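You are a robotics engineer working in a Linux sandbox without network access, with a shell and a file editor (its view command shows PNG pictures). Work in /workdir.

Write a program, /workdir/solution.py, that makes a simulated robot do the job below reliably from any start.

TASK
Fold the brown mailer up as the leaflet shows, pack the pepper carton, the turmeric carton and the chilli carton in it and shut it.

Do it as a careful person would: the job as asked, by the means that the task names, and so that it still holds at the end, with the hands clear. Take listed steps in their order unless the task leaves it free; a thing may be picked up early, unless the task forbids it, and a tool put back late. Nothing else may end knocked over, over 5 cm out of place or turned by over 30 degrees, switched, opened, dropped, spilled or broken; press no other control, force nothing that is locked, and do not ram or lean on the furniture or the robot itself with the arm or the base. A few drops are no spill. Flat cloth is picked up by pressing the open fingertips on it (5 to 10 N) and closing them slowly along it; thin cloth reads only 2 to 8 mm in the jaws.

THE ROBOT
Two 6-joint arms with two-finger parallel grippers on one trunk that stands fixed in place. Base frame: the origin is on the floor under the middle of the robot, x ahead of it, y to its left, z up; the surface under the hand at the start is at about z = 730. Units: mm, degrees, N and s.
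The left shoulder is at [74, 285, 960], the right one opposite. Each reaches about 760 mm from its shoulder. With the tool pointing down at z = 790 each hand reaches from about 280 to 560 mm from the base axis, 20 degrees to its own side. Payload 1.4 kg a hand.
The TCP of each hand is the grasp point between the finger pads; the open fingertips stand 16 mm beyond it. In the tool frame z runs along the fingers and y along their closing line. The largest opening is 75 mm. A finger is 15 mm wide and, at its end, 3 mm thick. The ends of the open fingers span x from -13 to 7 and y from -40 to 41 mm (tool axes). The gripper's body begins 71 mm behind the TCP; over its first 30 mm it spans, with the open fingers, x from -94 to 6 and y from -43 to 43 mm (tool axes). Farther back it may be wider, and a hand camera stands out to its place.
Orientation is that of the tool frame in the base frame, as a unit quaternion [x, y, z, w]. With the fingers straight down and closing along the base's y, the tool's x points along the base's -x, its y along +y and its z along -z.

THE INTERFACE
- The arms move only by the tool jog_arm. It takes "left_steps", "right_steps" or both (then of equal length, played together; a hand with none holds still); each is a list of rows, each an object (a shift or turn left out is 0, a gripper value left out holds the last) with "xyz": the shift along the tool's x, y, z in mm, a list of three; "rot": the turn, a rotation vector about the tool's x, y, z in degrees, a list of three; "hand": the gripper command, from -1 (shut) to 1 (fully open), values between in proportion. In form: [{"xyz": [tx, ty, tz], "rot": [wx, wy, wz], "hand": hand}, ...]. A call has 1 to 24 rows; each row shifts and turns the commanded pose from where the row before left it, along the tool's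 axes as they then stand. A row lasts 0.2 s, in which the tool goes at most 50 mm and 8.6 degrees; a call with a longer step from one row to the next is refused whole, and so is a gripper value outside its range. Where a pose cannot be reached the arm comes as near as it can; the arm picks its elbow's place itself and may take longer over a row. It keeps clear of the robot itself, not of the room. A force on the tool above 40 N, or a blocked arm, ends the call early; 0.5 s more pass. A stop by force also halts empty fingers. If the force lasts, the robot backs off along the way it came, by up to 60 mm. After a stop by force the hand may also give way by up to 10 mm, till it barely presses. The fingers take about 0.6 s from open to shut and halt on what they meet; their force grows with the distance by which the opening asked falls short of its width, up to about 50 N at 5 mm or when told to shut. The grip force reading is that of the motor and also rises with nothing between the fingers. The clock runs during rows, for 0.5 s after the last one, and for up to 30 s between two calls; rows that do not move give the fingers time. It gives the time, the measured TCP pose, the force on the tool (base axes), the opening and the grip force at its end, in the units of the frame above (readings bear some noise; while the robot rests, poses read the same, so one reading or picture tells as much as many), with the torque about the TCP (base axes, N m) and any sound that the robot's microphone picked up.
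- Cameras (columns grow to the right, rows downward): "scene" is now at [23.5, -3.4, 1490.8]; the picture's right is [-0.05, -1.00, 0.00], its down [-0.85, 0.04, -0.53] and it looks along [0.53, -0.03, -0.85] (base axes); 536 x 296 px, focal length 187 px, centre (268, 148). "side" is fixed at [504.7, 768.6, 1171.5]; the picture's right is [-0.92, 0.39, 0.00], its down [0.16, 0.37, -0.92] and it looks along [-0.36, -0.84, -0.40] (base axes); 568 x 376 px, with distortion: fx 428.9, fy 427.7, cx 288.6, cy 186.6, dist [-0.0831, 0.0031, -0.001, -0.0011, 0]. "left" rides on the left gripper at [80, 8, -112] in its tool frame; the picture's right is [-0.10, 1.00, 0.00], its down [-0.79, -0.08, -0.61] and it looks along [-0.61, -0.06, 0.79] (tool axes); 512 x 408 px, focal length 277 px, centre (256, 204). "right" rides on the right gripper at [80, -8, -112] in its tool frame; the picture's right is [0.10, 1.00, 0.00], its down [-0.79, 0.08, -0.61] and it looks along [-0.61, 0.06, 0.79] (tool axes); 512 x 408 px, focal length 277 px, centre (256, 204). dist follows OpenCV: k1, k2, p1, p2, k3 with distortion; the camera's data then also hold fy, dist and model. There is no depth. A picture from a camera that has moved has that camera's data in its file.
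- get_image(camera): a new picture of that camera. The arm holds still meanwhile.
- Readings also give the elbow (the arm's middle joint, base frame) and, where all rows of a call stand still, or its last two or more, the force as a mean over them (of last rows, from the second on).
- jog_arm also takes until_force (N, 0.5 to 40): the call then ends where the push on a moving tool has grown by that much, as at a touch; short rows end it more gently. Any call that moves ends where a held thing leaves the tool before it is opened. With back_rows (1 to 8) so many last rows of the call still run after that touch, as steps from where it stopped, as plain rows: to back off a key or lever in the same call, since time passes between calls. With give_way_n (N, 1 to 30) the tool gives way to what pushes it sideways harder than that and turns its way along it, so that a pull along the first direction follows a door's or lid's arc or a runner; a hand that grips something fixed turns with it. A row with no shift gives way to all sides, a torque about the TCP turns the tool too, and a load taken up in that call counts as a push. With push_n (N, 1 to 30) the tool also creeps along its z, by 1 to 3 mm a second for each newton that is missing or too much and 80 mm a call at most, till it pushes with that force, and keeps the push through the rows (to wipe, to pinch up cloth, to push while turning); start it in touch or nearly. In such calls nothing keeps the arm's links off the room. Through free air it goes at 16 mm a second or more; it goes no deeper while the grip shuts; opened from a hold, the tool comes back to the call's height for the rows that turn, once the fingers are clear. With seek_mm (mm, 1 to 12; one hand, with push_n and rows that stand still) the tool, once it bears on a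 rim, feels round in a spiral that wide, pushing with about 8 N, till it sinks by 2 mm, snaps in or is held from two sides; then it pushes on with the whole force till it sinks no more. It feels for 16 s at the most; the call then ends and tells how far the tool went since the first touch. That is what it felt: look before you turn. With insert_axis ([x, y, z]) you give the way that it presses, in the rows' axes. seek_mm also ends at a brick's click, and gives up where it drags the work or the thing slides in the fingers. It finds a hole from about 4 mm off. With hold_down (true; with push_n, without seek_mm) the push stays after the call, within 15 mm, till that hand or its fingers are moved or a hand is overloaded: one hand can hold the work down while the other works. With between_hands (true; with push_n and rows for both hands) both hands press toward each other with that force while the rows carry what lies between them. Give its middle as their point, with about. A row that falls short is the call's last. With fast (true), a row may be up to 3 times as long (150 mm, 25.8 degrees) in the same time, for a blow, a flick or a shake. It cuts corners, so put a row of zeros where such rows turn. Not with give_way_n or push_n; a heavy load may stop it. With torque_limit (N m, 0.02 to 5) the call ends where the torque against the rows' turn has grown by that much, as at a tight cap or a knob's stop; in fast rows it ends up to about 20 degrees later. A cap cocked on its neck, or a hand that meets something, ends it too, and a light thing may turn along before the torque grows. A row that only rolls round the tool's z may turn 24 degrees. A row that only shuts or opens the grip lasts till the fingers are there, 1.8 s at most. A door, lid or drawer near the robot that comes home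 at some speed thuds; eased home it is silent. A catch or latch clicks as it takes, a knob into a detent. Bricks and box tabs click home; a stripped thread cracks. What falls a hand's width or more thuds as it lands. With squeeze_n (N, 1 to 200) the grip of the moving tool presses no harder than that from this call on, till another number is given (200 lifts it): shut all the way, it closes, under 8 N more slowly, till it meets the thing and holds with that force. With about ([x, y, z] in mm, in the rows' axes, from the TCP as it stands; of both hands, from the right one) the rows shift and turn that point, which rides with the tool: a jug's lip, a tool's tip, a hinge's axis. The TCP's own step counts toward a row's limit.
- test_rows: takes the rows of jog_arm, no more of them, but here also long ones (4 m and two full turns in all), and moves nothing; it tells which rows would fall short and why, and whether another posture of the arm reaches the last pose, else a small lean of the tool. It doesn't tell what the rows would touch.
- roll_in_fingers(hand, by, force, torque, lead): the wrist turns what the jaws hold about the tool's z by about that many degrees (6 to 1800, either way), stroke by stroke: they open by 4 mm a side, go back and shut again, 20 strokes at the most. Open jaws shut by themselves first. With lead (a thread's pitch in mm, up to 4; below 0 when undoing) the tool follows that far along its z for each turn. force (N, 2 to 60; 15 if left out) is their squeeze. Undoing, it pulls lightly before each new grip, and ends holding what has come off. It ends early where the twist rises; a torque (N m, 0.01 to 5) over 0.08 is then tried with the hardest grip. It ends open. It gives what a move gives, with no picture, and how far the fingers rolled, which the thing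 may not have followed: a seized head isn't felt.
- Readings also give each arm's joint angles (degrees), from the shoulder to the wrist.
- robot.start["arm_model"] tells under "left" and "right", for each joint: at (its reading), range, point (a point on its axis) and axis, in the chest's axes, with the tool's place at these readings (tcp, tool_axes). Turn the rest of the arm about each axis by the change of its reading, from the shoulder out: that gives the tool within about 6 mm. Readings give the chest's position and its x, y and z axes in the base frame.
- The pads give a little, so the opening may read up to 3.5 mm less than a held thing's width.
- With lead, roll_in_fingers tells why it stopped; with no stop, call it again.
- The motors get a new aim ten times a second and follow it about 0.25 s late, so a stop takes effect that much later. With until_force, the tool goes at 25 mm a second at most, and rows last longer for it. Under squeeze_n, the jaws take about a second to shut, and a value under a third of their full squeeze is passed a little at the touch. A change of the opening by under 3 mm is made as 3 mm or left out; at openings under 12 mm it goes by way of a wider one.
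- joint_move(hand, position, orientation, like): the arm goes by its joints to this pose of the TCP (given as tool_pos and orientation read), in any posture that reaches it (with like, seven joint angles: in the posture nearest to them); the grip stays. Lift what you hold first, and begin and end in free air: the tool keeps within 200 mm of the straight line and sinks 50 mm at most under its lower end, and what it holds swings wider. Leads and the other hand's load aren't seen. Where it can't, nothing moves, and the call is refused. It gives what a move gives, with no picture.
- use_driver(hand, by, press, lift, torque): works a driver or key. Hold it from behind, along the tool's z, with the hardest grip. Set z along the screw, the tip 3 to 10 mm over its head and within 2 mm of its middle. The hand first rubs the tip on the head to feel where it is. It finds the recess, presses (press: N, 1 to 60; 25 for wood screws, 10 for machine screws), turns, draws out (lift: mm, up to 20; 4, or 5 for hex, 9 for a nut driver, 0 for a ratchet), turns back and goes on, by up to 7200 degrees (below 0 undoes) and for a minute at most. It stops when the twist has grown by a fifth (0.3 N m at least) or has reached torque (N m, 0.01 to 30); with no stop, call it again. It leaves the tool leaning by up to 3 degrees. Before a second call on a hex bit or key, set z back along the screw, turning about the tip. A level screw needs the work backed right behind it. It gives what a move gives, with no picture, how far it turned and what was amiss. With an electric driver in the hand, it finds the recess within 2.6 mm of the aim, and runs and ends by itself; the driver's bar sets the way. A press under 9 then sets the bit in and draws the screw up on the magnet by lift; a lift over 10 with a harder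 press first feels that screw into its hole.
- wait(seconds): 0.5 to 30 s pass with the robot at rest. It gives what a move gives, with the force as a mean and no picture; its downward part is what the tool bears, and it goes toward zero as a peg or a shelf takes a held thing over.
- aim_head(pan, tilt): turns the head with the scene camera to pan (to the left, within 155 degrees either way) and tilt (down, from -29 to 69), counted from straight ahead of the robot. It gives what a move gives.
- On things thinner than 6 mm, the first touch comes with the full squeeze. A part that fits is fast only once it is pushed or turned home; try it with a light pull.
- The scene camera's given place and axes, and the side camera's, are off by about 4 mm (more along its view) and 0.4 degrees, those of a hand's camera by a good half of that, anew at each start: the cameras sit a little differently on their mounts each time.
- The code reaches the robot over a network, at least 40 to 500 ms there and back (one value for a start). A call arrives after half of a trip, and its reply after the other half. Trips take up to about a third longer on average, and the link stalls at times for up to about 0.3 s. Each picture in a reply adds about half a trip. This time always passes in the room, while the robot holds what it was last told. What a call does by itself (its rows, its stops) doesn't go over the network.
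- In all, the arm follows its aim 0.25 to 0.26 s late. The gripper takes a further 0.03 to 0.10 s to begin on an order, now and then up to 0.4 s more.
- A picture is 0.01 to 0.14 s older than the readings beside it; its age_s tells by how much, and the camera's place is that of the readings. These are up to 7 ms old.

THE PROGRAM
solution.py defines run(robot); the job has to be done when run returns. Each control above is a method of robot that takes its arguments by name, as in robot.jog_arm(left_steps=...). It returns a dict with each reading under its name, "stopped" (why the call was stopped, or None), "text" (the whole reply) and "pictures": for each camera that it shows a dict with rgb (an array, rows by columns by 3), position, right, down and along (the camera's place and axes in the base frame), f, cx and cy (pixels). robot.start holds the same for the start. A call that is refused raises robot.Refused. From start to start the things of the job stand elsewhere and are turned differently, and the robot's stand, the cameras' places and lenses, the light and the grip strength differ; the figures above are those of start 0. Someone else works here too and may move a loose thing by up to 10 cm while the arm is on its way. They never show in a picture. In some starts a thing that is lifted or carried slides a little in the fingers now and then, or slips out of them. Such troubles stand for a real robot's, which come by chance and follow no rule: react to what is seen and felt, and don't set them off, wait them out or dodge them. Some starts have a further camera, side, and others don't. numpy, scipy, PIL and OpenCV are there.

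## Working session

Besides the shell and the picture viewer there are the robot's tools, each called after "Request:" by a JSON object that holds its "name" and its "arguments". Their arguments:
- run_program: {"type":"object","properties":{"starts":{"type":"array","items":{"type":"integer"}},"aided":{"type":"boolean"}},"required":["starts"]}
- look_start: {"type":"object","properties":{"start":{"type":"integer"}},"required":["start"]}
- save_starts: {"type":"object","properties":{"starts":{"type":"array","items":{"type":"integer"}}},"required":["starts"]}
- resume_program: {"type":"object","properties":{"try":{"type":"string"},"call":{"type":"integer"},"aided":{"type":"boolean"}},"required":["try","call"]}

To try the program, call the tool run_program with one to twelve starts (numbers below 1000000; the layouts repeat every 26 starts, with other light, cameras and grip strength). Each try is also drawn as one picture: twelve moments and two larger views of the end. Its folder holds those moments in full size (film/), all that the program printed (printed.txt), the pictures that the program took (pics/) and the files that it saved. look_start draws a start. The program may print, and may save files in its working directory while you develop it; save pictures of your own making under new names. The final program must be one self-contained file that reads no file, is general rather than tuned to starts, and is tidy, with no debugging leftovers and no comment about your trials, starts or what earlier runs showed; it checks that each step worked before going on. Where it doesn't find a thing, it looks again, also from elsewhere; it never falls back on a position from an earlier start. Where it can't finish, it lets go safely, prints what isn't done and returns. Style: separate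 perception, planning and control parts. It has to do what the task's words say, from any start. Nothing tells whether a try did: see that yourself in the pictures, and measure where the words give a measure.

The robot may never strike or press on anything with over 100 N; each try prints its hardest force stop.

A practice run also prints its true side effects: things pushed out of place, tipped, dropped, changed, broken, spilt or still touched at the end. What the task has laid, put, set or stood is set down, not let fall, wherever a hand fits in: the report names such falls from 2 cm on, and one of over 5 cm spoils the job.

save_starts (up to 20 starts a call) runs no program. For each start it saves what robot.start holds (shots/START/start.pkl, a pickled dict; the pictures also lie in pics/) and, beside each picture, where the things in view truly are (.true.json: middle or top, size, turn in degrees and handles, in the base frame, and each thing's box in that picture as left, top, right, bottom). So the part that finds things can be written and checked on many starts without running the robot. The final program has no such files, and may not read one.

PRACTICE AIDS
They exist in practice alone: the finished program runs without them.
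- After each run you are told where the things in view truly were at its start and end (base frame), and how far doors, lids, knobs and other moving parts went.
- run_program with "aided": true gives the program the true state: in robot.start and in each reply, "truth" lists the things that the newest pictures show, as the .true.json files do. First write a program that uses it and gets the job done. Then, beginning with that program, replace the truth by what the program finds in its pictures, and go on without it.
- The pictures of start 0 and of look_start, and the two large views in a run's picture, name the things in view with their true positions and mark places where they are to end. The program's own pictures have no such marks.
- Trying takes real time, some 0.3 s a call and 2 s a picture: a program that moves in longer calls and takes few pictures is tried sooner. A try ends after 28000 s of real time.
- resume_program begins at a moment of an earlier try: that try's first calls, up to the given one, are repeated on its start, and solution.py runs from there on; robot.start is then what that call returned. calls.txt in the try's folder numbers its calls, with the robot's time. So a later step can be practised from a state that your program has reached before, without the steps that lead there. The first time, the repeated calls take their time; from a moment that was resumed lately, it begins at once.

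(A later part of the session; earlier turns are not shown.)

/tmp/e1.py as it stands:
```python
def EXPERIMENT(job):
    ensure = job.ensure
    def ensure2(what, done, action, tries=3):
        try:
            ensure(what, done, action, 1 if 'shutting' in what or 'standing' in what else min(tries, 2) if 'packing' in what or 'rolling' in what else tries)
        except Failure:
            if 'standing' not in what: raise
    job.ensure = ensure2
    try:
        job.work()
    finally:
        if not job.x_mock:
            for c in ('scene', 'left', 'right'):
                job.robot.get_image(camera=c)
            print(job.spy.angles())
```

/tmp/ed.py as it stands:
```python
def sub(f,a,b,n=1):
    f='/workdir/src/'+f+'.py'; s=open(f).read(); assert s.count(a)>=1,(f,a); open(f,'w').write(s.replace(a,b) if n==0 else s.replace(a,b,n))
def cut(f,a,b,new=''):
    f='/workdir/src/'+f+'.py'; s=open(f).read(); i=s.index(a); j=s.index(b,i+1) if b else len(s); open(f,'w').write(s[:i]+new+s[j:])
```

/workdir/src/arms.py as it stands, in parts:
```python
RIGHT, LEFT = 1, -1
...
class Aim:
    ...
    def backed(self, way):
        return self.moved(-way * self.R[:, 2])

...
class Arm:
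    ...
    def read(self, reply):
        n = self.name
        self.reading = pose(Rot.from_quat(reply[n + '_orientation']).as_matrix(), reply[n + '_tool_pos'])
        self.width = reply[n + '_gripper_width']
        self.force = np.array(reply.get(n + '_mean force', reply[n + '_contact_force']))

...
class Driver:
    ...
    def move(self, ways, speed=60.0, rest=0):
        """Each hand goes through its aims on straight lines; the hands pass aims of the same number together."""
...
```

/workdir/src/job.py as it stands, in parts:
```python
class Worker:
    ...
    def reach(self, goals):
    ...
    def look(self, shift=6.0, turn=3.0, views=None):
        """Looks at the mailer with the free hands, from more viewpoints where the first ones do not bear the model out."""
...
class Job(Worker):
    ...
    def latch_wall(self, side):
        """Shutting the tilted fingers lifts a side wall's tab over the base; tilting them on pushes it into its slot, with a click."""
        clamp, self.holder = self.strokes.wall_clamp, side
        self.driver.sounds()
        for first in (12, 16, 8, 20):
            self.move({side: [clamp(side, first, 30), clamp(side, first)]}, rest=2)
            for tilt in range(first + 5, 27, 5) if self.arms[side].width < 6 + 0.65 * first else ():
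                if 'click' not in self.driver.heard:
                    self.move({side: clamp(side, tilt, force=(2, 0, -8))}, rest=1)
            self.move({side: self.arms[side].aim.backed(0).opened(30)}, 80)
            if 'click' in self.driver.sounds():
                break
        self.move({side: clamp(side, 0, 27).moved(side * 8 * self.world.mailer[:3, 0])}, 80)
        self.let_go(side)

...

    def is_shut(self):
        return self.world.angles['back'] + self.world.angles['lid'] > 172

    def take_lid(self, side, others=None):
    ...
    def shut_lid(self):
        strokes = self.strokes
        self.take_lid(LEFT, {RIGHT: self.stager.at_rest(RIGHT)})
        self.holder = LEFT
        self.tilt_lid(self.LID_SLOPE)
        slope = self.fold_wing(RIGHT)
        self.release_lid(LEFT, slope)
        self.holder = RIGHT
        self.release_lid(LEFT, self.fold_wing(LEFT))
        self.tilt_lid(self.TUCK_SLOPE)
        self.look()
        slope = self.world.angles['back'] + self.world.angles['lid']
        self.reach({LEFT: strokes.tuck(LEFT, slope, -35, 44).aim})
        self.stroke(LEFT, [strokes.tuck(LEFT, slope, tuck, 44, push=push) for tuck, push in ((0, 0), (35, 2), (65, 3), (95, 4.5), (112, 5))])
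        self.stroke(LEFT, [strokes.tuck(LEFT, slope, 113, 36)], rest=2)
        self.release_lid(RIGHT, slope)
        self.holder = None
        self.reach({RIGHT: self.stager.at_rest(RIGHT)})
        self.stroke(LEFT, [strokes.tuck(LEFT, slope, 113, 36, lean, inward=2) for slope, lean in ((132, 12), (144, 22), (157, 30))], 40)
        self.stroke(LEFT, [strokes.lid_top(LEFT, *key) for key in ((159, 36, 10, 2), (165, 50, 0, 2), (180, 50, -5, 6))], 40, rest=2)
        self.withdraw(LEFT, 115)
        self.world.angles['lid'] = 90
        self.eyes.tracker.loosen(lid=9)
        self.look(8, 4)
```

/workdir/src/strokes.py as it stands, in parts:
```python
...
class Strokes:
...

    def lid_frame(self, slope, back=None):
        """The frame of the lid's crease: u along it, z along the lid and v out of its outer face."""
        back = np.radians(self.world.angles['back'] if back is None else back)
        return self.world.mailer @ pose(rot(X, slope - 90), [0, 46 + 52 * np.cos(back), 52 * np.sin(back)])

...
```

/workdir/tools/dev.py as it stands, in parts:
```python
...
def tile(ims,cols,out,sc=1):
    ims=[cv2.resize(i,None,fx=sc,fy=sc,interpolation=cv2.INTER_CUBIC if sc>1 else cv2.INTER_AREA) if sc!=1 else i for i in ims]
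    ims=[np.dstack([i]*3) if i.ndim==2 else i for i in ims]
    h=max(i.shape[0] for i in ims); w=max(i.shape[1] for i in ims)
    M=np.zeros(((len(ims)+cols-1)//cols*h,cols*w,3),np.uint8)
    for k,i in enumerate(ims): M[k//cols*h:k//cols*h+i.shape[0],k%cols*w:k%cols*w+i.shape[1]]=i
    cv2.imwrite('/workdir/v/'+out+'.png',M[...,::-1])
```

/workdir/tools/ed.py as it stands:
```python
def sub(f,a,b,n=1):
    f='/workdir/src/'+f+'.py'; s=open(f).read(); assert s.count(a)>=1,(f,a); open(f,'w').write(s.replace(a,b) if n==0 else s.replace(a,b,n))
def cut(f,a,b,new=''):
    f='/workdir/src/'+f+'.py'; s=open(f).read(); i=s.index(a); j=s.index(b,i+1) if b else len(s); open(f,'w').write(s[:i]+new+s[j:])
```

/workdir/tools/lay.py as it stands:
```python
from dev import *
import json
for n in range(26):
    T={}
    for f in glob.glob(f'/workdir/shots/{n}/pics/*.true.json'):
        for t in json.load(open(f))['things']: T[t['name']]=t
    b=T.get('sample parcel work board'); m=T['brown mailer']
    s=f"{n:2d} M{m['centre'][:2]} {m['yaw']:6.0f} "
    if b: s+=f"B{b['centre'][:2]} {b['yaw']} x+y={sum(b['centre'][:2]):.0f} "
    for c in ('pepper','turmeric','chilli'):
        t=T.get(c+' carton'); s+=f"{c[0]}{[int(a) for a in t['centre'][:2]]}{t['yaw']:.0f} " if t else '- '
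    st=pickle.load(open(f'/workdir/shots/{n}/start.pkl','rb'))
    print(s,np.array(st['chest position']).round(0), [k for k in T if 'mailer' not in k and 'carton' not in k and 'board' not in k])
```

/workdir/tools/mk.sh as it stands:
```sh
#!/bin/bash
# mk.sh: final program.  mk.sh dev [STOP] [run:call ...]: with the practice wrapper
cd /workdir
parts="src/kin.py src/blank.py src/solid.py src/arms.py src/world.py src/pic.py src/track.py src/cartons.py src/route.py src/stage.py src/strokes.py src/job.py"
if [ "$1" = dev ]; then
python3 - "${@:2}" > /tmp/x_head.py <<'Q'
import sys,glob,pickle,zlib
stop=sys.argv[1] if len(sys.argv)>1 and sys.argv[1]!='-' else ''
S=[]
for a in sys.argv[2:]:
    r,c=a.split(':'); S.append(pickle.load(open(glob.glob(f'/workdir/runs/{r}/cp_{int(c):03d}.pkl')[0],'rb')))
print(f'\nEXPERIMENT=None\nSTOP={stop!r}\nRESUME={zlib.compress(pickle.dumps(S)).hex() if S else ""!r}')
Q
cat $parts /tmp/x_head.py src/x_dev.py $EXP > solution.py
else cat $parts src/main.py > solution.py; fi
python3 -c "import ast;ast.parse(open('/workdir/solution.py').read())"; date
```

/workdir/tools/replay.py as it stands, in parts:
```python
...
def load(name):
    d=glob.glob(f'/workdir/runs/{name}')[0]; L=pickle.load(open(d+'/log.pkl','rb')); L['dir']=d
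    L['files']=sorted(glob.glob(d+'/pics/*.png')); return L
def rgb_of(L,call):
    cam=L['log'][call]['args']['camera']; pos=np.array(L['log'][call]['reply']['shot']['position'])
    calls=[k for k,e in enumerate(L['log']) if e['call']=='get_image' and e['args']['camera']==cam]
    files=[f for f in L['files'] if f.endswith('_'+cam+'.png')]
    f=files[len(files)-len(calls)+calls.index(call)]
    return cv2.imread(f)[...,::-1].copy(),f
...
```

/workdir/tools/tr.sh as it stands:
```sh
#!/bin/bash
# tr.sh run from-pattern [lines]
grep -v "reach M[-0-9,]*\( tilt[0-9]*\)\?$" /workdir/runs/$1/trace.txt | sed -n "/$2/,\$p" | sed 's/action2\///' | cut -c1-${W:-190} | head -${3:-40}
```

View /workdir/runs/046_start1/film.png

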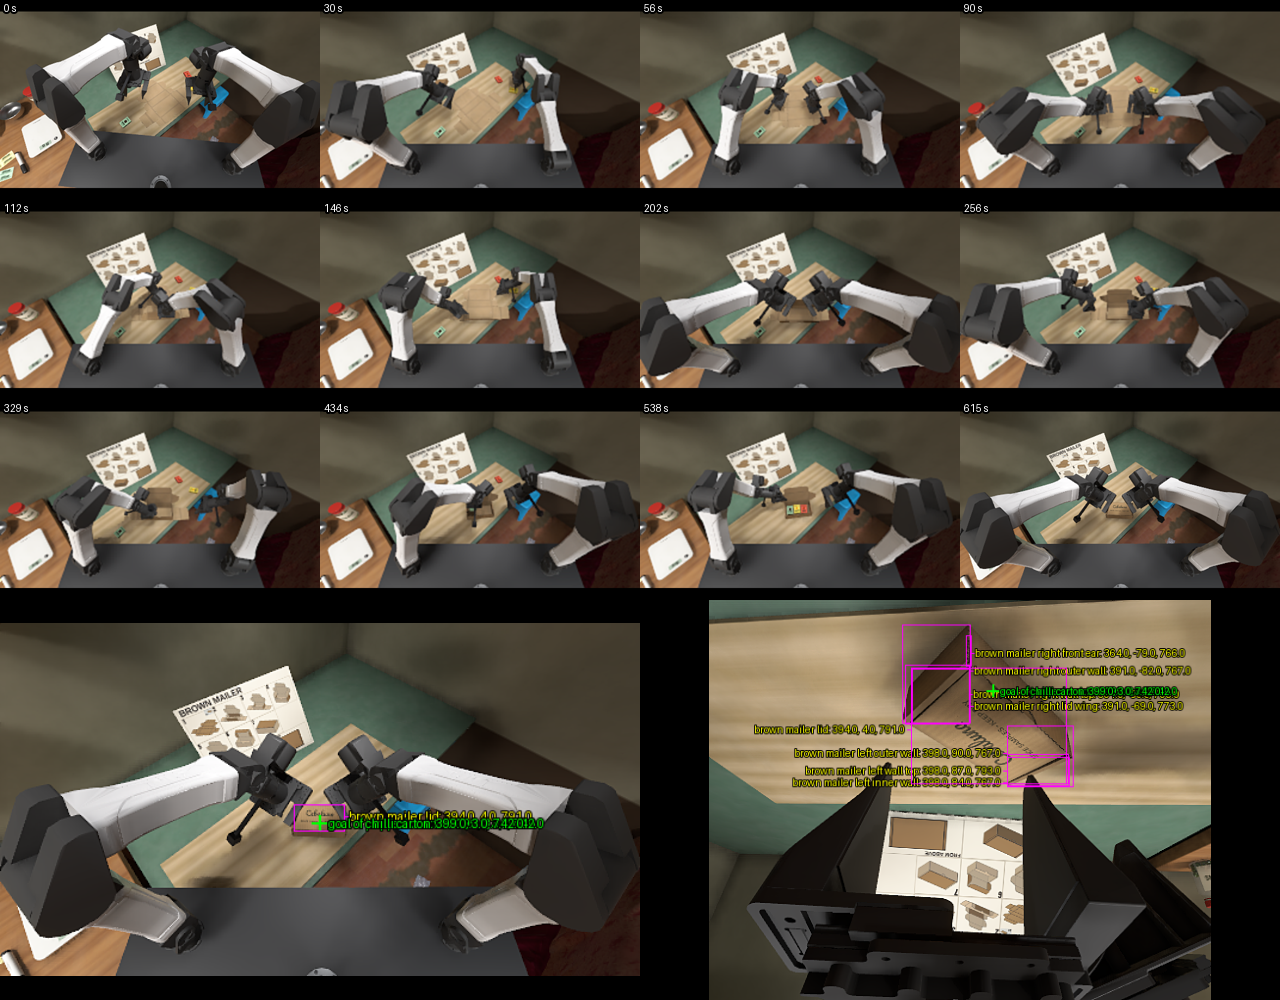

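```bash
cd /workdir/tools && python3 - <<'E'
from ed import *
sub('job',"for first in (12, 16, 8, 20):","for first in (10, 14, 8, 18):")
sub('job',"for tilt in range(first + 5, 27, 5) if self.arms[side].width < 6 + 0.65 * first else ():","for tilt in range(first + 8, 27, 4) if self.arms[side].width < 6 + 0.65 * first else ():")
sub('job',"""    def is_shut(self):""","""    def close_row(self):
        \"\"\"Pushes the cartons together from both side walls, to make room for the lid's wings.\"\"\"
        ways = {side: self.strokes.row_push(side) for side in self.arms}
        self.reach({side: way[0] for side, way in ways.items()})
        self.move({side: way[1:4] for side, way in ways.items()}, 60, rest=1)
        self.move({side: way[4] for side, way in ways.items()}, 30, rest=1)
        self.move({side: way[5:] for side, way in ways.items()}, 100)

    def is_shut(self):""")
sub('job',"""        strokes = self.strokes
        self.take_lid(LEFT,""","""        strokes = self.strokes
        self.close_row()
        self.look(4, 2)
        self.take_lid(LEFT,""")
sub('strokes',"""    def lid_frame(""","""    def row_push(self, side):
        \"\"\"With a side wall between the open fingers, the inner one goes down along it and pushes the cartons off it.\"\"\"
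        hand, end = self.hand(side, camera=-90, lean=(0, -32), opening=44, tip=(0, 22, 16)), 65 - 3 * side
        way = [hand(u, -1, z) for u, z in ((68, 32), (80, 28), (80, 11), (end, 11), (end + 5, 24))]
        return [way[0].backed(55), *way, way[-1].backed(65)]

    def lid_frame(""")
E
cd /workdir; EXP=/tmp/e1.py tools/mk.sh dev - && ALL=1 START=15 python3 tools/mock.py 2>&1 | grep -A8 -E "close_row" | head -30;  for s in 3 5; do echo "=== $s"; W=200 tools/tr.sh 044_start$s "packing" 90 | sed -n '/turmeric carton/,$p' | cut -c1-200 | head -40; done
```

```text
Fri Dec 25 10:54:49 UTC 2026
 461s shut_lid/close_row  r[fearR:f3:3 bearR:f0:3 topR:f2:1 innerR:f0:1] l[fearL:f3:3 bearL:f0:3 topL:f2:1 innerL:f0:1] 
 462s shut_lid/close_row  r[wingR:f5:2 chilli:f0:1] l[pepper:f0:0] 
 475s shut_lid/take_lid  l[lid:f2:-0 wingL:f5:-0] 
 476s shut_lid/tilt_lid.0  l[lid:f2:-0 wingL:f5:-0] 
 478s go_to_view/reach  l[lid:f2:-0 wingL:f5:-0] 
 481s go_to_view/reach  l[lid:f2:-0 wingL:f5:-0] 
 485s fold_wing/reach  l[lid:f2:-0 wingL:f5:-0] 
 486s shut_lid/fold_wing.0  l[lid:f2:-0 wingL:f5:-0] 
 487s shut_lid/fold_wing.1  r[wingR:f1:-2] l[lid:f2:-0 wingL:f5:-0] 
 487s shut_lid/fold_wing.2  r[wingR:f0:3] l[lid:f2:-0 wingL:f5:-0] 
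=== 3
#212 436s == packing the turmeric carton
#215 443s cartons turmeric ~8 at[ 591. -317.] d[-8.1  0.5  1. ]
#217 445s cartons turmeric ~6 at[ 591. -317.] d[-5.1  1.7  1. ]
#219 448s cartons turmeric ~7 at[ 591. -317.] d[-9.2  1.   0.2]
#224 452s cartons turmeric ~13 at[ 591. -317.] d[-5.9  2.2  4. ]
#227 460s cartons turmeric ~8 at[ 591. -317.] d[-8.4 -1.8  0.2]
#229 462s cartons turmeric ~6 at[ 591. -317.] d[-4.4  1.7  0.2]
#232 466s cartons turmeric ~8 at[ 591. -317.] d[-7.8 -1.7  1. ]
#234 469s cartons turmeric ~6 at[ 591. -317.] d[-4.2  1.8  1. ]
#237 472s cartons turmeric ~8 at[ 591. -317.] d[-7.8 -0.8  0.2]
#239 475s cartons turmeric ~5 at[ 591. -317.] d[-3.6  1.8  1. ]
#242 478s cartons turmeric ~8 at[ 591. -317.] d[-7.9 -2.1  0.2]
#244 481s cartons turmeric ~5 at[ 591. -317.] d[-3.5  1.4  1. ]
#247 485s cartons turmeric ~8 at[ 591. -317.] d[-8.  -1.9  0.2]
#249 487s cartons turmeric ~6 at[ 591. -317.] d[-3.7  1.5  1. ]
#249 487s TROUBLE the turmeric carton cannot be taken
#250 489s clear_hands/shift M398,3,-85 |r [359 157  71] F[-1 -6 -2] w73
#251 490s clear_hands/shift M398,3,-85 |l [214 -11 197] F[-1 -0 -1] w75
#254 493s look29 rl 0.84 0.3s dM[-2.7 -5.3  0.6] innerL=86:+7 topL=93:-5 tuck=0:+5
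#257 496s look30 rl 0.87 0.2s dM[-3.1 -5.7  0.5] innerL=86:+8 topL=93:-5 tuck=0:+7
#257 496s == packing the turmeric carton
#260 502s cartons turmeric ~6 at[ 591. -317.] d[-6.   0.4  0.2]
#262 504s cartons turmeric ~4 at[ 591. -317.] d[-1.3  2.1  1. ]
#265 508s cartons turmeric ~8 at[ 591. -317.] d[-7.2 -1.5  0.2]
#267 511s cartons turmeric ~5 at[ 591. -317.] d[-3.8  1.5  1. ]
#270 514s cartons turmeric ~8 at[ 591. -317.] d[-7.7 -1.9  1. ]
#272 517s cartons turmeric ~6 at[ 591. -317.] d[-5.2  1.8  0.2]
#274 519s cartons turmeric ~7 at[ 591. -317.] d[-8.1  1.1 -0.5]
#279 524s cartons turmeric ~13 at[ 591. -317.] d[-5.9  2.2  4. ]
#282 531s cartons turmeric ~7 at[ 591. -317.] d[-7.2 -0.8  0.2]
#284 534s cartons turmeric ~5 at[ 591. -317.] d[-3.2  1.7  1. ]
#287 537s cartons turmeric ~8 at[ 591. -317.] d[-7.2 -1.7  0.2]
#289 540s cartons turmeric ~6 at[ 591. -317.] d[-3.9  1.4  1. ]
#292 543s cartons turmeric ~8 at[ 591. -317.] d[-7.4 -1.6  0.2]
#294 546s cartons turmeric ~6 at[ 591. -317.] d[-4.2  1.7  0.2]
#294 546s TROUBLE the turmeric carton cannot be taken
#295 548s clear_hands/shift M398,3,-85 |r [360 158  72] F[-0 -7 -3] w73
#296 549s clear_hands/shift M398,3,-85 |l [215 -10 200] F[-0 -0 -2] w75
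#299 552s look31 rl 0.84 0.2s dM[-2.7 -5.   0.5] innerL=86:+8 topL=93:-5 tuck=0:+7
#302 554s look32 rl 0.85 0.2s dM[-3.1 -5.8  0.4] innerL=86:+8 topL=93:-5 tuck=0:+8
=== 5
#212 409s == packing the turmeric carton
#215 416s cartons turmeric ~1 at[ 615. -208.] d[-0.4  4.3  0.5]
#217 420s pack/take_carton M405,42,-85 |r [267 184   8] F[ 0 -2  1] w38
#218 422s pack M405,42,-85 |r [267 185  77] F[ 0 -1 -2] w38
#220 427s look38 r 0.88 0.1s dM[-6.3  1.3 -0.9] tuck=0:+5 topR=92:-6
#222 431s pack/lower_carton M405,42,-85 |r [ 6  0 12] F[0 0 1] w38
#223 432s pack M405,42,-85 |r [-2  2 11] F[ 3 -2  1] w38
#224 435s pack M405,45,-85 |r [-1  2  9] F[-1  1  0] w43
#225 436s withdraw/shift M405,45,-85 |r [ -2 -36  67] F[-3  2 -1] w43
#229 440s look39 rl 0.86 0.2s dM[-6.4  2.  -0.6] tuck=0:+6 topR=92:-6
#229 440s cartons pepper ~1 at[409.  94.] d[ 5.7 12.1  2.7] BOX[-48.5   8.3  -1.  750. ] turmeric ~1 at[413.  43.] d[ 6.1  3.6 -2. ] BOX[  2.7   7.8   0.  750. ]
#229 440s == packing the chilli carton
#232 448s cartons chilli ~1 at[ 750. -226.] d[ 1.   1.9 -0.2]
#234 453s take_carton/pull_carton M405,45,-85 |r [300 323  12] F[0 4 8] w0
#235 457s take_carton/pull_carton M405,45,-85 |r [194  78   6] F[ 2 -5  1] w0
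#236 459s take_carton/pull_carton M405,45,-85 |r [191  85  68] F[-2  6  0] w60
#237 459s cartons chilli ~22 at[ 750. -226.] d[ 1.7  7.6 -1. ]
#239 461s cartons chilli ~1 at[ 750. -226.] d[ 5.4  7.2 -0.2]
#242 465s cartons chilli ~1 at[ 750. -226.] d[ 0.6  5.8 -0.2]
#244 469s take_carton/pull_carton M405,45,-85 |r [299 324  12] F[-0  3  9] w0
#245 473s take_carton/pull_carton M405,45,-85 |r [195  79   6] F[ 1 -6  0] w0
#246 475s take_carton/pull_carton M405,45,-85 |r [192  84  68] F[ 0  1 -2] w60
#247 475s cartons chilli ~22 at[ 750. -226.] d[ 1.7  7.4 -0.2]
#249 477s cartons chilli ~1 at[ 750. -226.] d[ 5.3  5.1 -0.2]
#252 481s cartons chilli ~1 at[ 750. -226.] d[ 0.7  2.7 -1. ]
#254 485s take_carton/pull_carton M405,45,-85 |r [300 325  11] F[-0  3  8] w0
#255 486s take_carton/pull_carton M405,45,-85 |r [285 290   4] F[0 8 1] w0
#255 486s TROUBLE stopped in row 5 (right hand): the force on the tool passed its limit at 40 N (the readings are from after the stop); the commanded pose is now the measured one
#256 488s withdraw/shift M405,45,-85 |r [287 251  38] F[-1  6 -2] w0
#257 490s clear_hands/shift M405,45,-85 |r [336 252 204] F[-1 -9 -2] w0
#258 492s clear_hands/shift M405,45,-85 |l [214 -12 198] F[-1 -1 -3] w75
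#261 495s look40 rl 0.86 0.2s dM[-5.9  1.6 -0.4] tuck=0:+6 topR=92:-6
#264 497s look41 rl 0.86 0.2s dM[-6.5  1.7 -0.5] tuck=0:+7 topR=92:-6
#264 497s == packing the chilli carton
#267 504s cartons chilli ~1 at[ 750. -226.] d[ 0.8  1.9 -1. ]
#269 509s take_carton/pull_carton M405,45,-85 |r [301 322  11] F[-0 -5 11] w0
#270 513s take_carton/pull_carton M405,45,-85 |r [194  76   5] F[ 0 -3 -1] w0
#271 515s take_carton/pull_carton M405,45,-85 |r [192  83  69] F[-3  8 -0] w60
#272 515s cartons chilli ~24 at[ 750. -226.] d[0.7 7.6 0.5]
#274 517s cartons chilli ~1 at[ 750. -226.] d[ 3.9  6.3 -0.2]
```

```bash
cd /workdir && cat tools/replay.py | head -50; cat /tmp/r1.py; python3 - <<'E'
import pickle,numpy as np
L=pickle.load(open('/workdir/runs/044_start5/log.pkl','rb'))
for k in range(229,236):
    c=L['log'][k]; r=c['reply']
    print(k+1,c['call'],r.get('right_tool_pos'),r.get('right_orientation'),r.get('right_joint angles'),r.get('right_contact_force'),[ (t['centre'],t['yaw'],t['tilt']) for t in r.get('truth') or [] if 'chilli' in t['name']], len(c['args'].get('right_steps',[])))
print([t for c in L['log'] for t in c['reply'].get('truth') or [] if 'board' in t['name']][-1])
E
ls runs/044_start5/pics | sed -n '40,75p' | tr '\n' ' '; ls runs/044_start3/pics | grep -E "^2(0[0-9]|1[0-9])" | tr '\n' ' '
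```

```text
# offline replay of the looks of a dev run
from lib import *
class FakeRobot:
    def __init__(s,start): s.start=start
def load(name):
    d=glob.glob(f'/workdir/runs/{name}')[0]; L=pickle.load(open(d+'/log.pkl','rb')); L['dir']=d
    L['files']=sorted(glob.glob(d+'/pics/*.png')); return L
def rgb_of(L,call):
    cam=L['log'][call]['args']['camera']; pos=np.array(L['log'][call]['reply']['shot']['position'])
    calls=[k for k,e in enumerate(L['log']) if e['call']=='get_image' and e['args']['camera']==cam]
    files=[f for f in L['files'] if f.endswith('_'+cam+'.png')]
    f=files[len(files)-len(calls)+calls.index(call)]
    return cv2.imread(f)[...,::-1].copy(),f
def setup(L,k):
    look=L['looks'][k]; st=look['state']; world=World(); world.__dict__.update(pickle.loads(pickle.dumps(st['world'])))
    arms={s:Arm(s,L['start']) for s in (RIGHT,LEFT)}
    for s,(command,aim,opening,errors,reading,width) in st['arms'].items():
        a=arms[s]; a.set_errors(errors); a.command,a.aim,a.sent_opening,a.reading,a.width=command,Aim(**aim),opening,reading,width
    tr=Tracker(arms,world); tr.cov=st['cov'].copy(); tr.fits=dict(st['fits']); pics=[]
    for call,side,readings in look['pictures']:
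        for s,(r,w) in readings.items(): arms[s].reading,arms[s].width=r,w
        rgb,f=rgb_of(L,call); shot=dict(L['log'][call]['reply']['shot'],rgb=rgb)
        p=Picture(shot,arms.get(side)); p.hide(TRUNK); p.shot=shot; p.file=f
        for o in arms.values(): p.hide(o.solids(o.joints(),o.width))
        pics.append(p)
    return tr,world,pics,look
def show(tr,pics,name='r',cols=2):
    ims=[]
    for p in pics:
        seen=[s for s in tr.sightings if s.picture is p]
        ims.append(draw(p.shot,seen[0],p,f'{tr.share:.2f}') if seen else p.shot['rgb'])
    tile(ims,cols,name)
import sys; sys.path.insert(0,'/workdir/tools')
from replay import *
for run,k in (('042_start7',30),('042_start2',32),('042_start17',30),('042_start6',29),('042_start6',34),('042_start6',26),('042_start6',28),('042_start6',35),('039_start1',-1),('039_start1',-4)):
    L=load(run)
    tr,w,pics,look=setup(L,k); A=tangles(look['things'])
    t0=time.time(); ok=tr.update(pics)
    print(run,k,ok,f'{tr.share:.2f} {time.time()-t0:.0f}s',perr(w.mailer,tpose(look['things']['brown mailer'])),' '.join(f'{n}={A[n]:.0f}:{w.angles[n]-A[n]:+.0f}' for n in A if abs(w.angles[n]-A[n])>6))
    if k==26: show(tr,pics)
230 jog_arm [340.1, -45.5, 931.8] [-0.277, 0.932, 0.074, 0.22] [42.7, 9.4, 0.0, 106.8, 37.1, 93.4, 8.7] [1.5, 1.9, -0.2] [([750.0, -226.0, 748.0], 1.0, 0)] 0
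231 jog_arm [698.2, -229.6, 817.9] [-0.043, 0.898, 0.027, 0.438] [6.2, 59.0, 0.0, 67.1, 1.9, 90.0, 0.8] [-6.4, -0.3, 1.0] [([750.0, -226.0, 748.0], 1.0, 0)] 18
232 get_image None None None None [([750.0, -226.0, 748.0], 1.0, 0)] 0
233 jog_arm [720.8, -228.9, 801.9] [-0.041, 0.896, 0.026, 0.441] [6.1, 66.6, 0.0, 55.9, 5.0, 90.0, 0.8] [-8.5, -0.2, 1.6] [([750.0, -226.0, 748.0], 1.0, 0)] 3
234 jog_arm [742.3, -226.6, 777.3] [-0.041, 0.894, 0.027, 0.445] [6.1, 76.6, 0.0, 41.9, 8.5, 90.0, 0.8] [3.9, 0.1, 7.8] [([750.0, -226.0, 748.0], 1.0, 0)] 6
235 jog_arm [504.9, -133.0, 764.7] [-0.174, 0.985, -0.003, 0.02] [20.8, 67.5, 0.0, 48.8, 61.6, 90.9, 0.8] [-4.7, -2.6, 0.7] [([750.0, -226.0, 748.0], 1.0, 0)] 20
236 jog_arm [504.7, -132.9, 826.9] [-0.174, 0.985, -0.002, 0.018] [20.7, 64.6, 0.0, 40.2, 73.2, 90.6, 0.8] [5.9, 2.0, 0.2] [([750.0, -226.0, 748.0], 1.0, 0)] 5
{'name': 'sample parcel work board', 'centre': [520.0, 53.0, 735.0], 'size': [900.0, 360.0, 10.0], 'yaw': -45.0, 'tilt': 0, 'foot_top_z': [730.0, 740.0]}
067_right.png 068_left.json 068_left.png 070_right.json 070_right.png 071_left.json 071_left.png 074_right.json 074_right.png 075_left.json 075_left.png 077_right.json 077_right.png 078_left.json 078_left.png 081_right.json 081_right.png 082_left.json 082_left.png 084_right.json 084_right.png 085_left.json 085_left.png 088_right.json 088_right.png 089_left.json 089_left.png 099_right.json 099_right.png 100_left.json 100_left.png 106_right.json 106_right.png 108_right.json 108_right.png 117_right.json 207_right.json 207_right.png 208_left.json 208_left.png 214_left.json 214_left.png 216_left.json 216_left.png 
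```

```bash
cd /workdir && ls runs/044_start3/pics | grep png | sed -n '52,70p' | tr '\n' ' '; python3 - <<'E'
import sys; sys.path.insert(0,'/workdir/tools')
from replay import *
L=load('044_start3')
ims=[rgb_of(L,k-1)[0] for k in (215,217,219)]
L=load('044_start5')
ims+=[rgb_of(L,k-1)[0] for k in (232,237)]
tile(ims,3,'r')
E
```

```text
239_left.png 248_right.png 249_left.png 252_right.png 254_right.png 256_right.png 260_scene.png 261_right.png 262_left.png 265_right.png 267_right.png 270_right.png 272_right.png 275_right.png 277_right.png 281_right.png 283_right.png 286_right.png 288_right.png 
```

View /workdir/v/r.png

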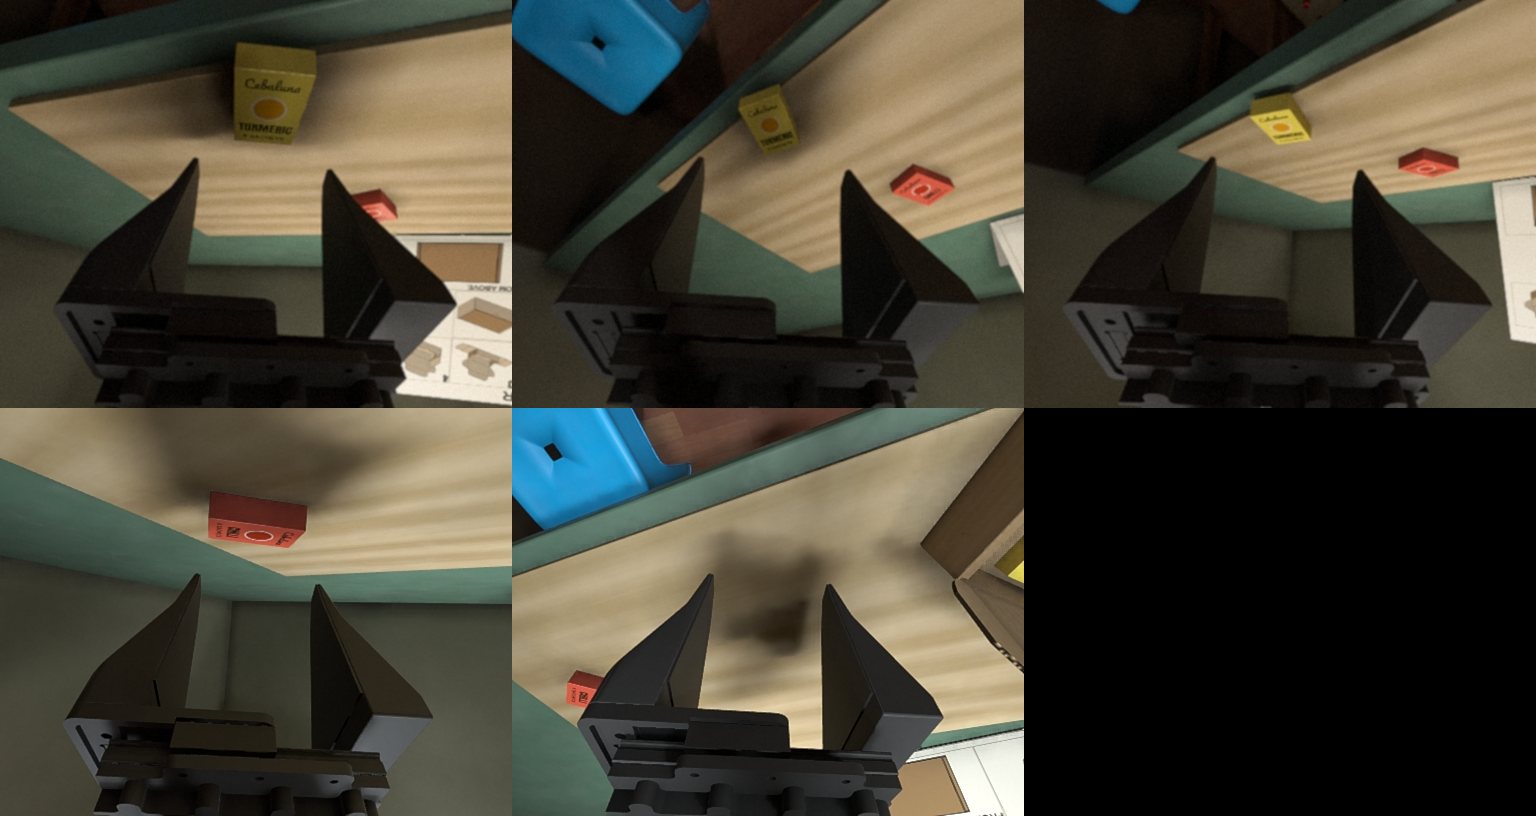

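```bash
cd /workdir && cat > /tmp/p1.py <<'E'
import pickle,sys,glob,re,numpy as np
from scipy.spatial.transform import Rotation as R
for run in sorted(glob.glob('/workdir/runs/0[34]*_start*')):
    try: L=pickle.load(open(run+'/log.pkl','rb')); tr=open(run+'/trace.txt').read()
    except: continue
    ns=[int(n)-1-L.get('before',0) for n in re.findall(r'#(\d+) \d+s \w+/pull_carton',tr)]
    T={}; S=[]
    for c in L['log']:
        for t in c['reply'].get('truth') or []: T[t['name']]=t
        S.append({n:t['centre'][:2] for n,t in T.items() if n.endswith('carton')})
    for a in ns[::3]:
        if a+1>=len(S): continue
        c=L['log'][a]; h='left' if 'left_steps' in c['args'] else 'right'; r,r2=c['reply'],L['log'][a+1]['reply']
        M=R.from_quat(r[h+'_orientation']).as_matrix()
        mv=max(np.linalg.norm(np.subtract(S[a+1][n],S[a][n])) for n in S[a])
        print(run[-12:],a+1,h[0],r[h+'_tool_pos'],'down in tool',(-M[2]).round(2),'hand moved',round(np.linalg.norm(np.subtract(r2[h+'_tool_pos'],r[h+'_tool_pos'])[:2])),'carton',round(mv))
E
python3 /tmp/p1.py; python3 tools/lay.py | cut -c1-170
```

```text
s/033_start1 15 r [556.4, -180.2, 774.6] down in tool [0.2  0.03 0.98] hand moved 86 carton 60
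/033_start12 15 r [561.7, -239.9, 768.2] down in tool [ 0.26 -0.02  0.97] hand moved 37 carton 28
/033_start12 22 r [468.2, -191.3, 773.3] down in tool [-0.08 -0.02  1.  ] hand moved 178 carton 169
s/033_start3 15 l [310.0, 211.4, 772.3] down in tool [0.06 0.01 1.  ] hand moved 155 carton 117
s/033_start7 17 l [217.3, 98.5, 776.0] down in tool [-0.2   0.05  0.98] hand moved 259 carton 218
s/033_start7 24 l [333.5, 278.3, 772.7] down in tool [-0.04  0.04  1.  ] hand moved 34 carton 31
s/033_start7 31 r [596.1, -130.8, 773.8] down in tool [ 0.34 -0.02  0.94] hand moved 73 carton 64
s/034_start1 15 r [553.9, -181.0, 772.7] down in tool [0.19 0.04 0.98] hand moved 94 carton 9
/034_start10 15 r [544.5, -255.3, 771.7] down in tool [ 0.13 -0.02  0.99] hand moved 78 carton 71
s/034_start6 26 l [264.3, 68.1, 773.5] down in tool [0.01 0.01 1.  ] hand moved 73 carton 59
s/034_start7 15 l [215.9, 102.5, 778.3] down in tool [-0.37  0.05  0.93] hand moved 254 carton 236
s/034_start7 22 r [593.8, -132.4, 773.9] down in tool [ 0.34 -0.02  0.94] hand moved 75 carton 66
s/037_start1 15 r [555.8, -180.9, 774.7] down in tool [0.19 0.04 0.98] hand moved 93 carton 46
s/037_start1 22 r [570.9, -228.1, 774.5] down in tool [0.19 0.03 0.98] hand moved 42 carton 32
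/037_start10 15 r [546.1, -254.9, 771.5] down in tool [ 0.12 -0.02  0.99] hand moved 77 carton 69
s/037_start6 26 l [263.9, 65.5, 773.5] down in tool [0.02 0.02 1.  ] hand moved 74 carton 60
s/037_start7 15 l [216.3, 101.8, 778.1] down in tool [-0.37  0.05  0.93] hand moved 257 carton 237
s/037_start7 22 r [593.5, -131.8, 774.0] down in tool [ 0.34 -0.02  0.94] hand moved 76 carton 67
s/038_start1 15 r [554.7, -181.1, 775.0] down in tool [0.2  0.04 0.98] hand moved 93 carton 44
s/038_start1 22 r [569.7, -225.9, 774.8] down in tool [0.19 0.04 0.98] hand moved 33 carton 26
s/038_start1 173 l [250.1, 245.3, 771.9] down in tool [-0.13  0.01  0.99] hand moved 126 carton 34
s/038_start1 183 l [289.9, 241.8, 772.2] down in tool [0.04 0.02 1.  ] hand moved 69 carton 55
/038_start14 174 l [232.3, 198.5, 773.6] down in tool [-0.35  0.03  0.94] hand moved 143 carton 0
/038_start14 207 l [233.6, 265.2, 775.7] down in tool [-0.21  0.03  0.98] hand moved 140 carton 29
/038_start14 217 l [263.2, 265.6, 775.5] down in tool [-0.21  0.03  0.98] hand moved 93 carton 65
/038_start14 239 r [701.0, -232.5, 770.5] down in tool [0.76 0.05 0.65] hand moved 190 carton 34
s/038_start6 26 l [270.4, 71.2, 773.3] down in tool [0.02 0.02 1.  ] hand moved 69 carton 56
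s/038_start7 15 l [216.3, 103.0, 778.2] down in tool [-0.37  0.05  0.93] hand moved 256 carton 238
s/038_start7 22 r [594.5, -132.6, 773.7] down in tool [ 0.34 -0.02  0.94] hand moved 74 carton 66
s/039_start1 15 r [553.1, -181.7, 773.2] down in tool [0.19 0.03 0.98] hand moved 77 carton 61
s/039_start1 182 l [250.5, 244.9, 771.1] down in tool [-0.12  0.01  0.99] hand moved 103 carton 82
/039_start14 180 l [230.2, 199.4, 776.9] down in tool [-0.36  0.03  0.93] hand moved 137 carton 86
/039_start14 205 r [705.4, -229.6, 767.9] down in tool [0.76 0.05 0.64] hand moved 185 carton 36
/039_start14 235 r [659.2, -360.0, 770.1] down in tool [0.48 0.05 0.88] hand moved 111 carton 103
s/039_start6 26 l [269.6, 71.2, 772.9] down in tool [0.02 0.01 1.  ] hand moved 97 carton 86
s/039_start7 15 l [217.8, 101.0, 777.1] down in tool [-0.36  0.05  0.93] hand moved 237 carton 220
s/039_start7 22 r [593.8, -131.8, 772.2] down in tool [ 0.33 -0.02  0.94] hand moved 58 carton 48
/042_start17 15 r [615.7, -146.8, 756.8] down in tool [0.43 0.04 0.9 ] hand moved 50 carton 0
/042_start17 22 r [528.0, -234.4, 771.2] down in tool [0.14 0.03 0.99] hand moved 85 carton 76
s/042_start2 15 l [385.6, 173.7, 771.5] down in tool [-0.03  0.02  1.  ] hand moved 171 carton 162
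s/042_start6 26 l [267.3, 73.6, 772.6] down in tool [0.01 0.02 1.  ] hand moved 47 carton 39
s/042_start7 15 l [217.5, 102.0, 777.0] down in tool [-0.36  0.05  0.93] hand moved 231 carton 218
s/042_start7 22 r [593.7, -132.5, 772.5] down in tool [ 0.34 -0.02  0.94] hand moved 56 carton 46
s/044_start1 15 r [554.8, -181.0, 773.4] down in tool [0.19 0.03 0.98] hand moved 78 carton 62
s/044_start1 186 l [254.8, 243.3, 767.4] down in tool [-0.1   0.01  0.99] hand moved 115 carton 41
/044_start10 15 r [545.2, -253.5, 770.3] down in tool [ 0.12 -0.02  0.99] hand moved 8 carton 3
/044_start10 24 r [570.2, -259.2, 769.3] down in tool [ 0.29 -0.03  0.96] hand moved 12 carton 10
/044_start10 200 l [181.5, 112.1, 772.4] down in tool [-0.5  -0.05  0.87] hand moved 185 carton 168
/044_start15 220 l [207.2, 220.9, 769.4] down in tool [-0.13  0.29  0.95] hand moved 170 carton 100
/044_start15 228 l [299.5, 272.8, 768.6] down in tool [0.05 0.42 0.91] hand moved 39 carton 37
/044_start15 236 l [323.5, 300.2, 770.8] down in tool [0.02 0.01 1.  ] hand moved 5 carton 10
/044_start15 252 l [324.7, 289.3, 770.1] down in tool [-0.02 -0.12  0.99] hand moved 35 carton 4
/044_start15 260 l [313.3, 312.6, 769.4] down in tool [0.07 0.13 0.99] hand moved 27 carton 9
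/044_start15 268 l [316.8, 305.2, 769.9] down in tool [ 0.03 -0.14  0.99] hand moved 36 carton 7
/044_start15 276 l [322.4, 294.7, 769.9] down in tool [ 0.01 -0.15  0.99] hand moved 38 carton 7
/044_start15 284 l [313.8, 311.5, 769.7] down in tool [0.07 0.13 0.99] hand moved 29 carton 9
/044_start15 292 l [317.0, 304.6, 770.0] down in tool [ 0.04 -0.13  0.99] hand moved 34 carton 7
/044_start20 200 r [702.5, -216.3, 771.8] down in tool [0.64 0.04 0.76] hand moved 185 carton 178
/044_start20 225 r [727.0, -120.9, 771.0] down in tool [0.34 0.69 0.64] hand moved 222 carton 30
/044_start20 235 r [701.7, -126.6, 771.2] down in tool [0.78 0.05 0.62] hand moved 193 carton 41
s/044_start3 15 l [311.2, 209.1, 770.4] down in tool [0.04 0.01 1.  ] hand moved 126 carton 105
s/044_start5 15 l [311.8, 302.2, 771.6] down in tool [-0.01 -0.02  1.  ] hand moved 103 carton 95
s/044_start5 234 r [742.3, -226.6, 777.3] down in tool [ 0.8  -0.01  0.6 ] hand moved 255 carton 0
s/044_start5 244 r [743.0, -224.9, 776.8] down in tool [ 0.8  -0.01  0.6 ] hand moved 254 carton 0
s/044_start5 254 r [743.7, -226.1, 776.7] down in tool [ 0.8  -0.01  0.6 ] hand moved 40 carton 0
s/044_start5 270 r [502.3, -133.7, 763.4] down in tool [0.03 0.01 1.  ] hand moved 0 carton 0
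s/044_start5 280 r [502.6, -133.1, 763.3] down in tool [0.03 0.01 1.  ] hand moved 0 carton 0
s/044_start5 290 r [503.2, -133.2, 765.4] down in tool [0.03 0.01 1.  ] hand moved 1 carton 0
s/044_start5 300 r [502.9, -134.4, 765.4] down in tool [0.03 0.01 1.  ] hand moved 1 carton 0
s/044_start5 310 r [503.9, -132.3, 763.8] down in tool [0.03 0.01 1.  ] hand moved 2 carton 0
s/044_start5 320 r [503.1, -132.1, 764.3] down in tool [0.03 0.01 1.  ] hand moved 2 carton 0
s/044_start7 15 l [216.1, 101.8, 777.0] down in tool [-0.37  0.05  0.93] hand moved 232 carton 219
s/044_start8 233 l [233.6, 243.2, 771.4] down in tool [-0.06  0.14  0.99] hand moved 206 carton 189
s/044_start8 289 l [337.3, 413.4, 773.5] down in tool [-0.09  0.63  0.78] hand moved 275 carton 248
s/044_start8 297 l [526.3, 178.0, 770.2] down in tool [0.01 0.   1.  ] hand moved 38 carton 30
s/044_start8 305 l [520.6, 213.1, 770.2] down in tool [0. 0. 1.] hand moved 28 carton 22
 0 M[237.0, -30.0]    -90 B[305.0, -30.0] -90.0 x+y=275 p[276, 310]-164 t[217, -333]-117 c[354, -392]95  [ -0.  -0. 960.] []
 1 M[401.0, 5.0]    -45 p[256, 248]-132 t[552, -187]-11 c[677, -146]-64  [  0.   0. 960.] []
 2 M[472.0, -66.0]    -45 p[385, 172]-72 t[704, -135]-22 c[714, -325]-17  [  0.  -0. 960.] []
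 3 M[472.0, -66.0]    -45 B[520.0, -18.0] -45.0 x+y=502 p[310, 218]-2 t[591, -317]116 c[670, -124]160  [  0.   0. 960.] []
 4 M[472.0, -66.0]    -45 p[397, 173]-70 t[610, -318]28 c[689, -200]-80  [ -0.  -0. 960.] []
 5 M[441.0, 36.0]    -25 B[520.0, 53.0] -45.0 x+y=573 p[313, 301]-17 t[615, -208]-98 c[750, -226]1  [ -0.  -0. 960.] []
 6 M[472.0, 5.0]    -45 B[520.0, 53.0] -45.0 x+y=573 p[269, 75]-117 t[670, -270]139 c[755, -199]-151  [  0.  -0. 960.] []
 7 M[401.0, -66.0]    -45 B[449.0, -18.0] -45.0 x+y=431 p[216, 96]106 t[538, -317]134 c[593, -133]124  [ -0.  -0. 960.] []
 8 M[472.0, 5.0]    -45 B[520.0, 53.0] -45.0 x+y=573 p[339, 243]-136 t[742, -218]161 c[639, -236]69  [  0.   0. 960.] []
 9 M[472.0, 5.0]    -45 B[520.0, 53.0] -45.0 x+y=573 p[313, 271]-69 t[637, -268]-89 c[715, -231]35  [ -0.   0. 960.] []
10 M[400.0, 29.0]   -171 B[449.0, -18.0] -45.0 x+y=431 p[184, 120]-130 t[544, -255]122 c[629, -329]107  [ -0.   0. 960.] []
11 M[435.0, -63.0]    -46 p[272, 220]31 t[694, -294]-10 c[658, -108]100  [ -0.  -0. 960.] []
12 M[401.0, 5.0]    -45 B[449.0, 53.0] -45.0 x+y=502 p[269, 255]-87 t[562, -238]147 c[467, -187]124  [ -0.   0. 960.] []
13 M[401.0, -66.0]    -45 B[449.0, -18.0] -45.0 x+y=431 p[216, 7]-156 t[617, -248]51 c[595, -140]114  [  0.  -0. 960.] []
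14 M[432.0, -94.0]    -18 B[438.0, -10.0] -45.0 x+y=428 p[230, 196]140 t[706, -233]90 c[591, -336]142  [ -0.  -0. 960.] []
15 M[366.0, -30.0]    -45 p[209, 223]76 t[601, -270]161 c[641, -203]-148  [ -0.  -0. 960.] []
16 M[401.0, 5.0]    -45 B[449.0, 53.0] -45.0 x+y=502 p[242, 271]150 t[604, -281]-44 c[632, -90]-102  [ -0.   0. 960.] []
17 M[348.0, -14.0]    -45 B[365.0, 63.0] -45.0 x+y=428 p[234, 255]75 t[630, -144]52 c[526, -233]124  [ -0.  -0. 960.] []
18 M[499.0, -104.0]    -47 B[487.0, 8.0] -45.0 x+y=495 p[331, 228]-5 t[676, -260]-31 c[768, -223]61  [  0.  -0. 960.] []
19 M[401.0, -66.0]    -45 p[339, 158]103 t[580, -308]59 c[676, -245]-128  [  0.   0. 960.] []
20 M[453.0, 17.0]    -45 B[501.0, 65.0] -45.0 x+y=566 p[248, 286]-171 t[707, -219]-176 c[738, -125]-68  [  0.   0. 960.] []
21 M[409.0, -74.0]    -45 B[457.0, -26.0] -45.0 x+y=431 p[229, 222]46 t[668, -263]-64 c[479, -267]117  [ -0.   0. 960.] []
22 M[472.0, 5.0]    -45 B[520.0, 53.0] -45.0 x+y=573 p[330, 288]-161 t[609, -233]159 c[763, -155]-72  [  0.  -0. 960.] []
23 M[472.0, -66.0]    -45 B[520.0, -18.0] -45.0 x+y=502 p[371, 169]134 t[725, -185]-118 c[712, -289]156  [  0.   0. 960.] []
24 M[436.0, -30.0]    -45 B[484.0, 18.0] -45.0 x+y=502 p[238, 180]-33 t[572, -260]92 c[666, -293]81  [ -0.   0. 960.] []
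25 M[401.0, 5.0]    -45 B[449.0, 53.0] -45.0 x+y=502 p[210, 288]-141 t[602, -138]123 c[713, -145]73  [  0.  -0. 960.] []
```

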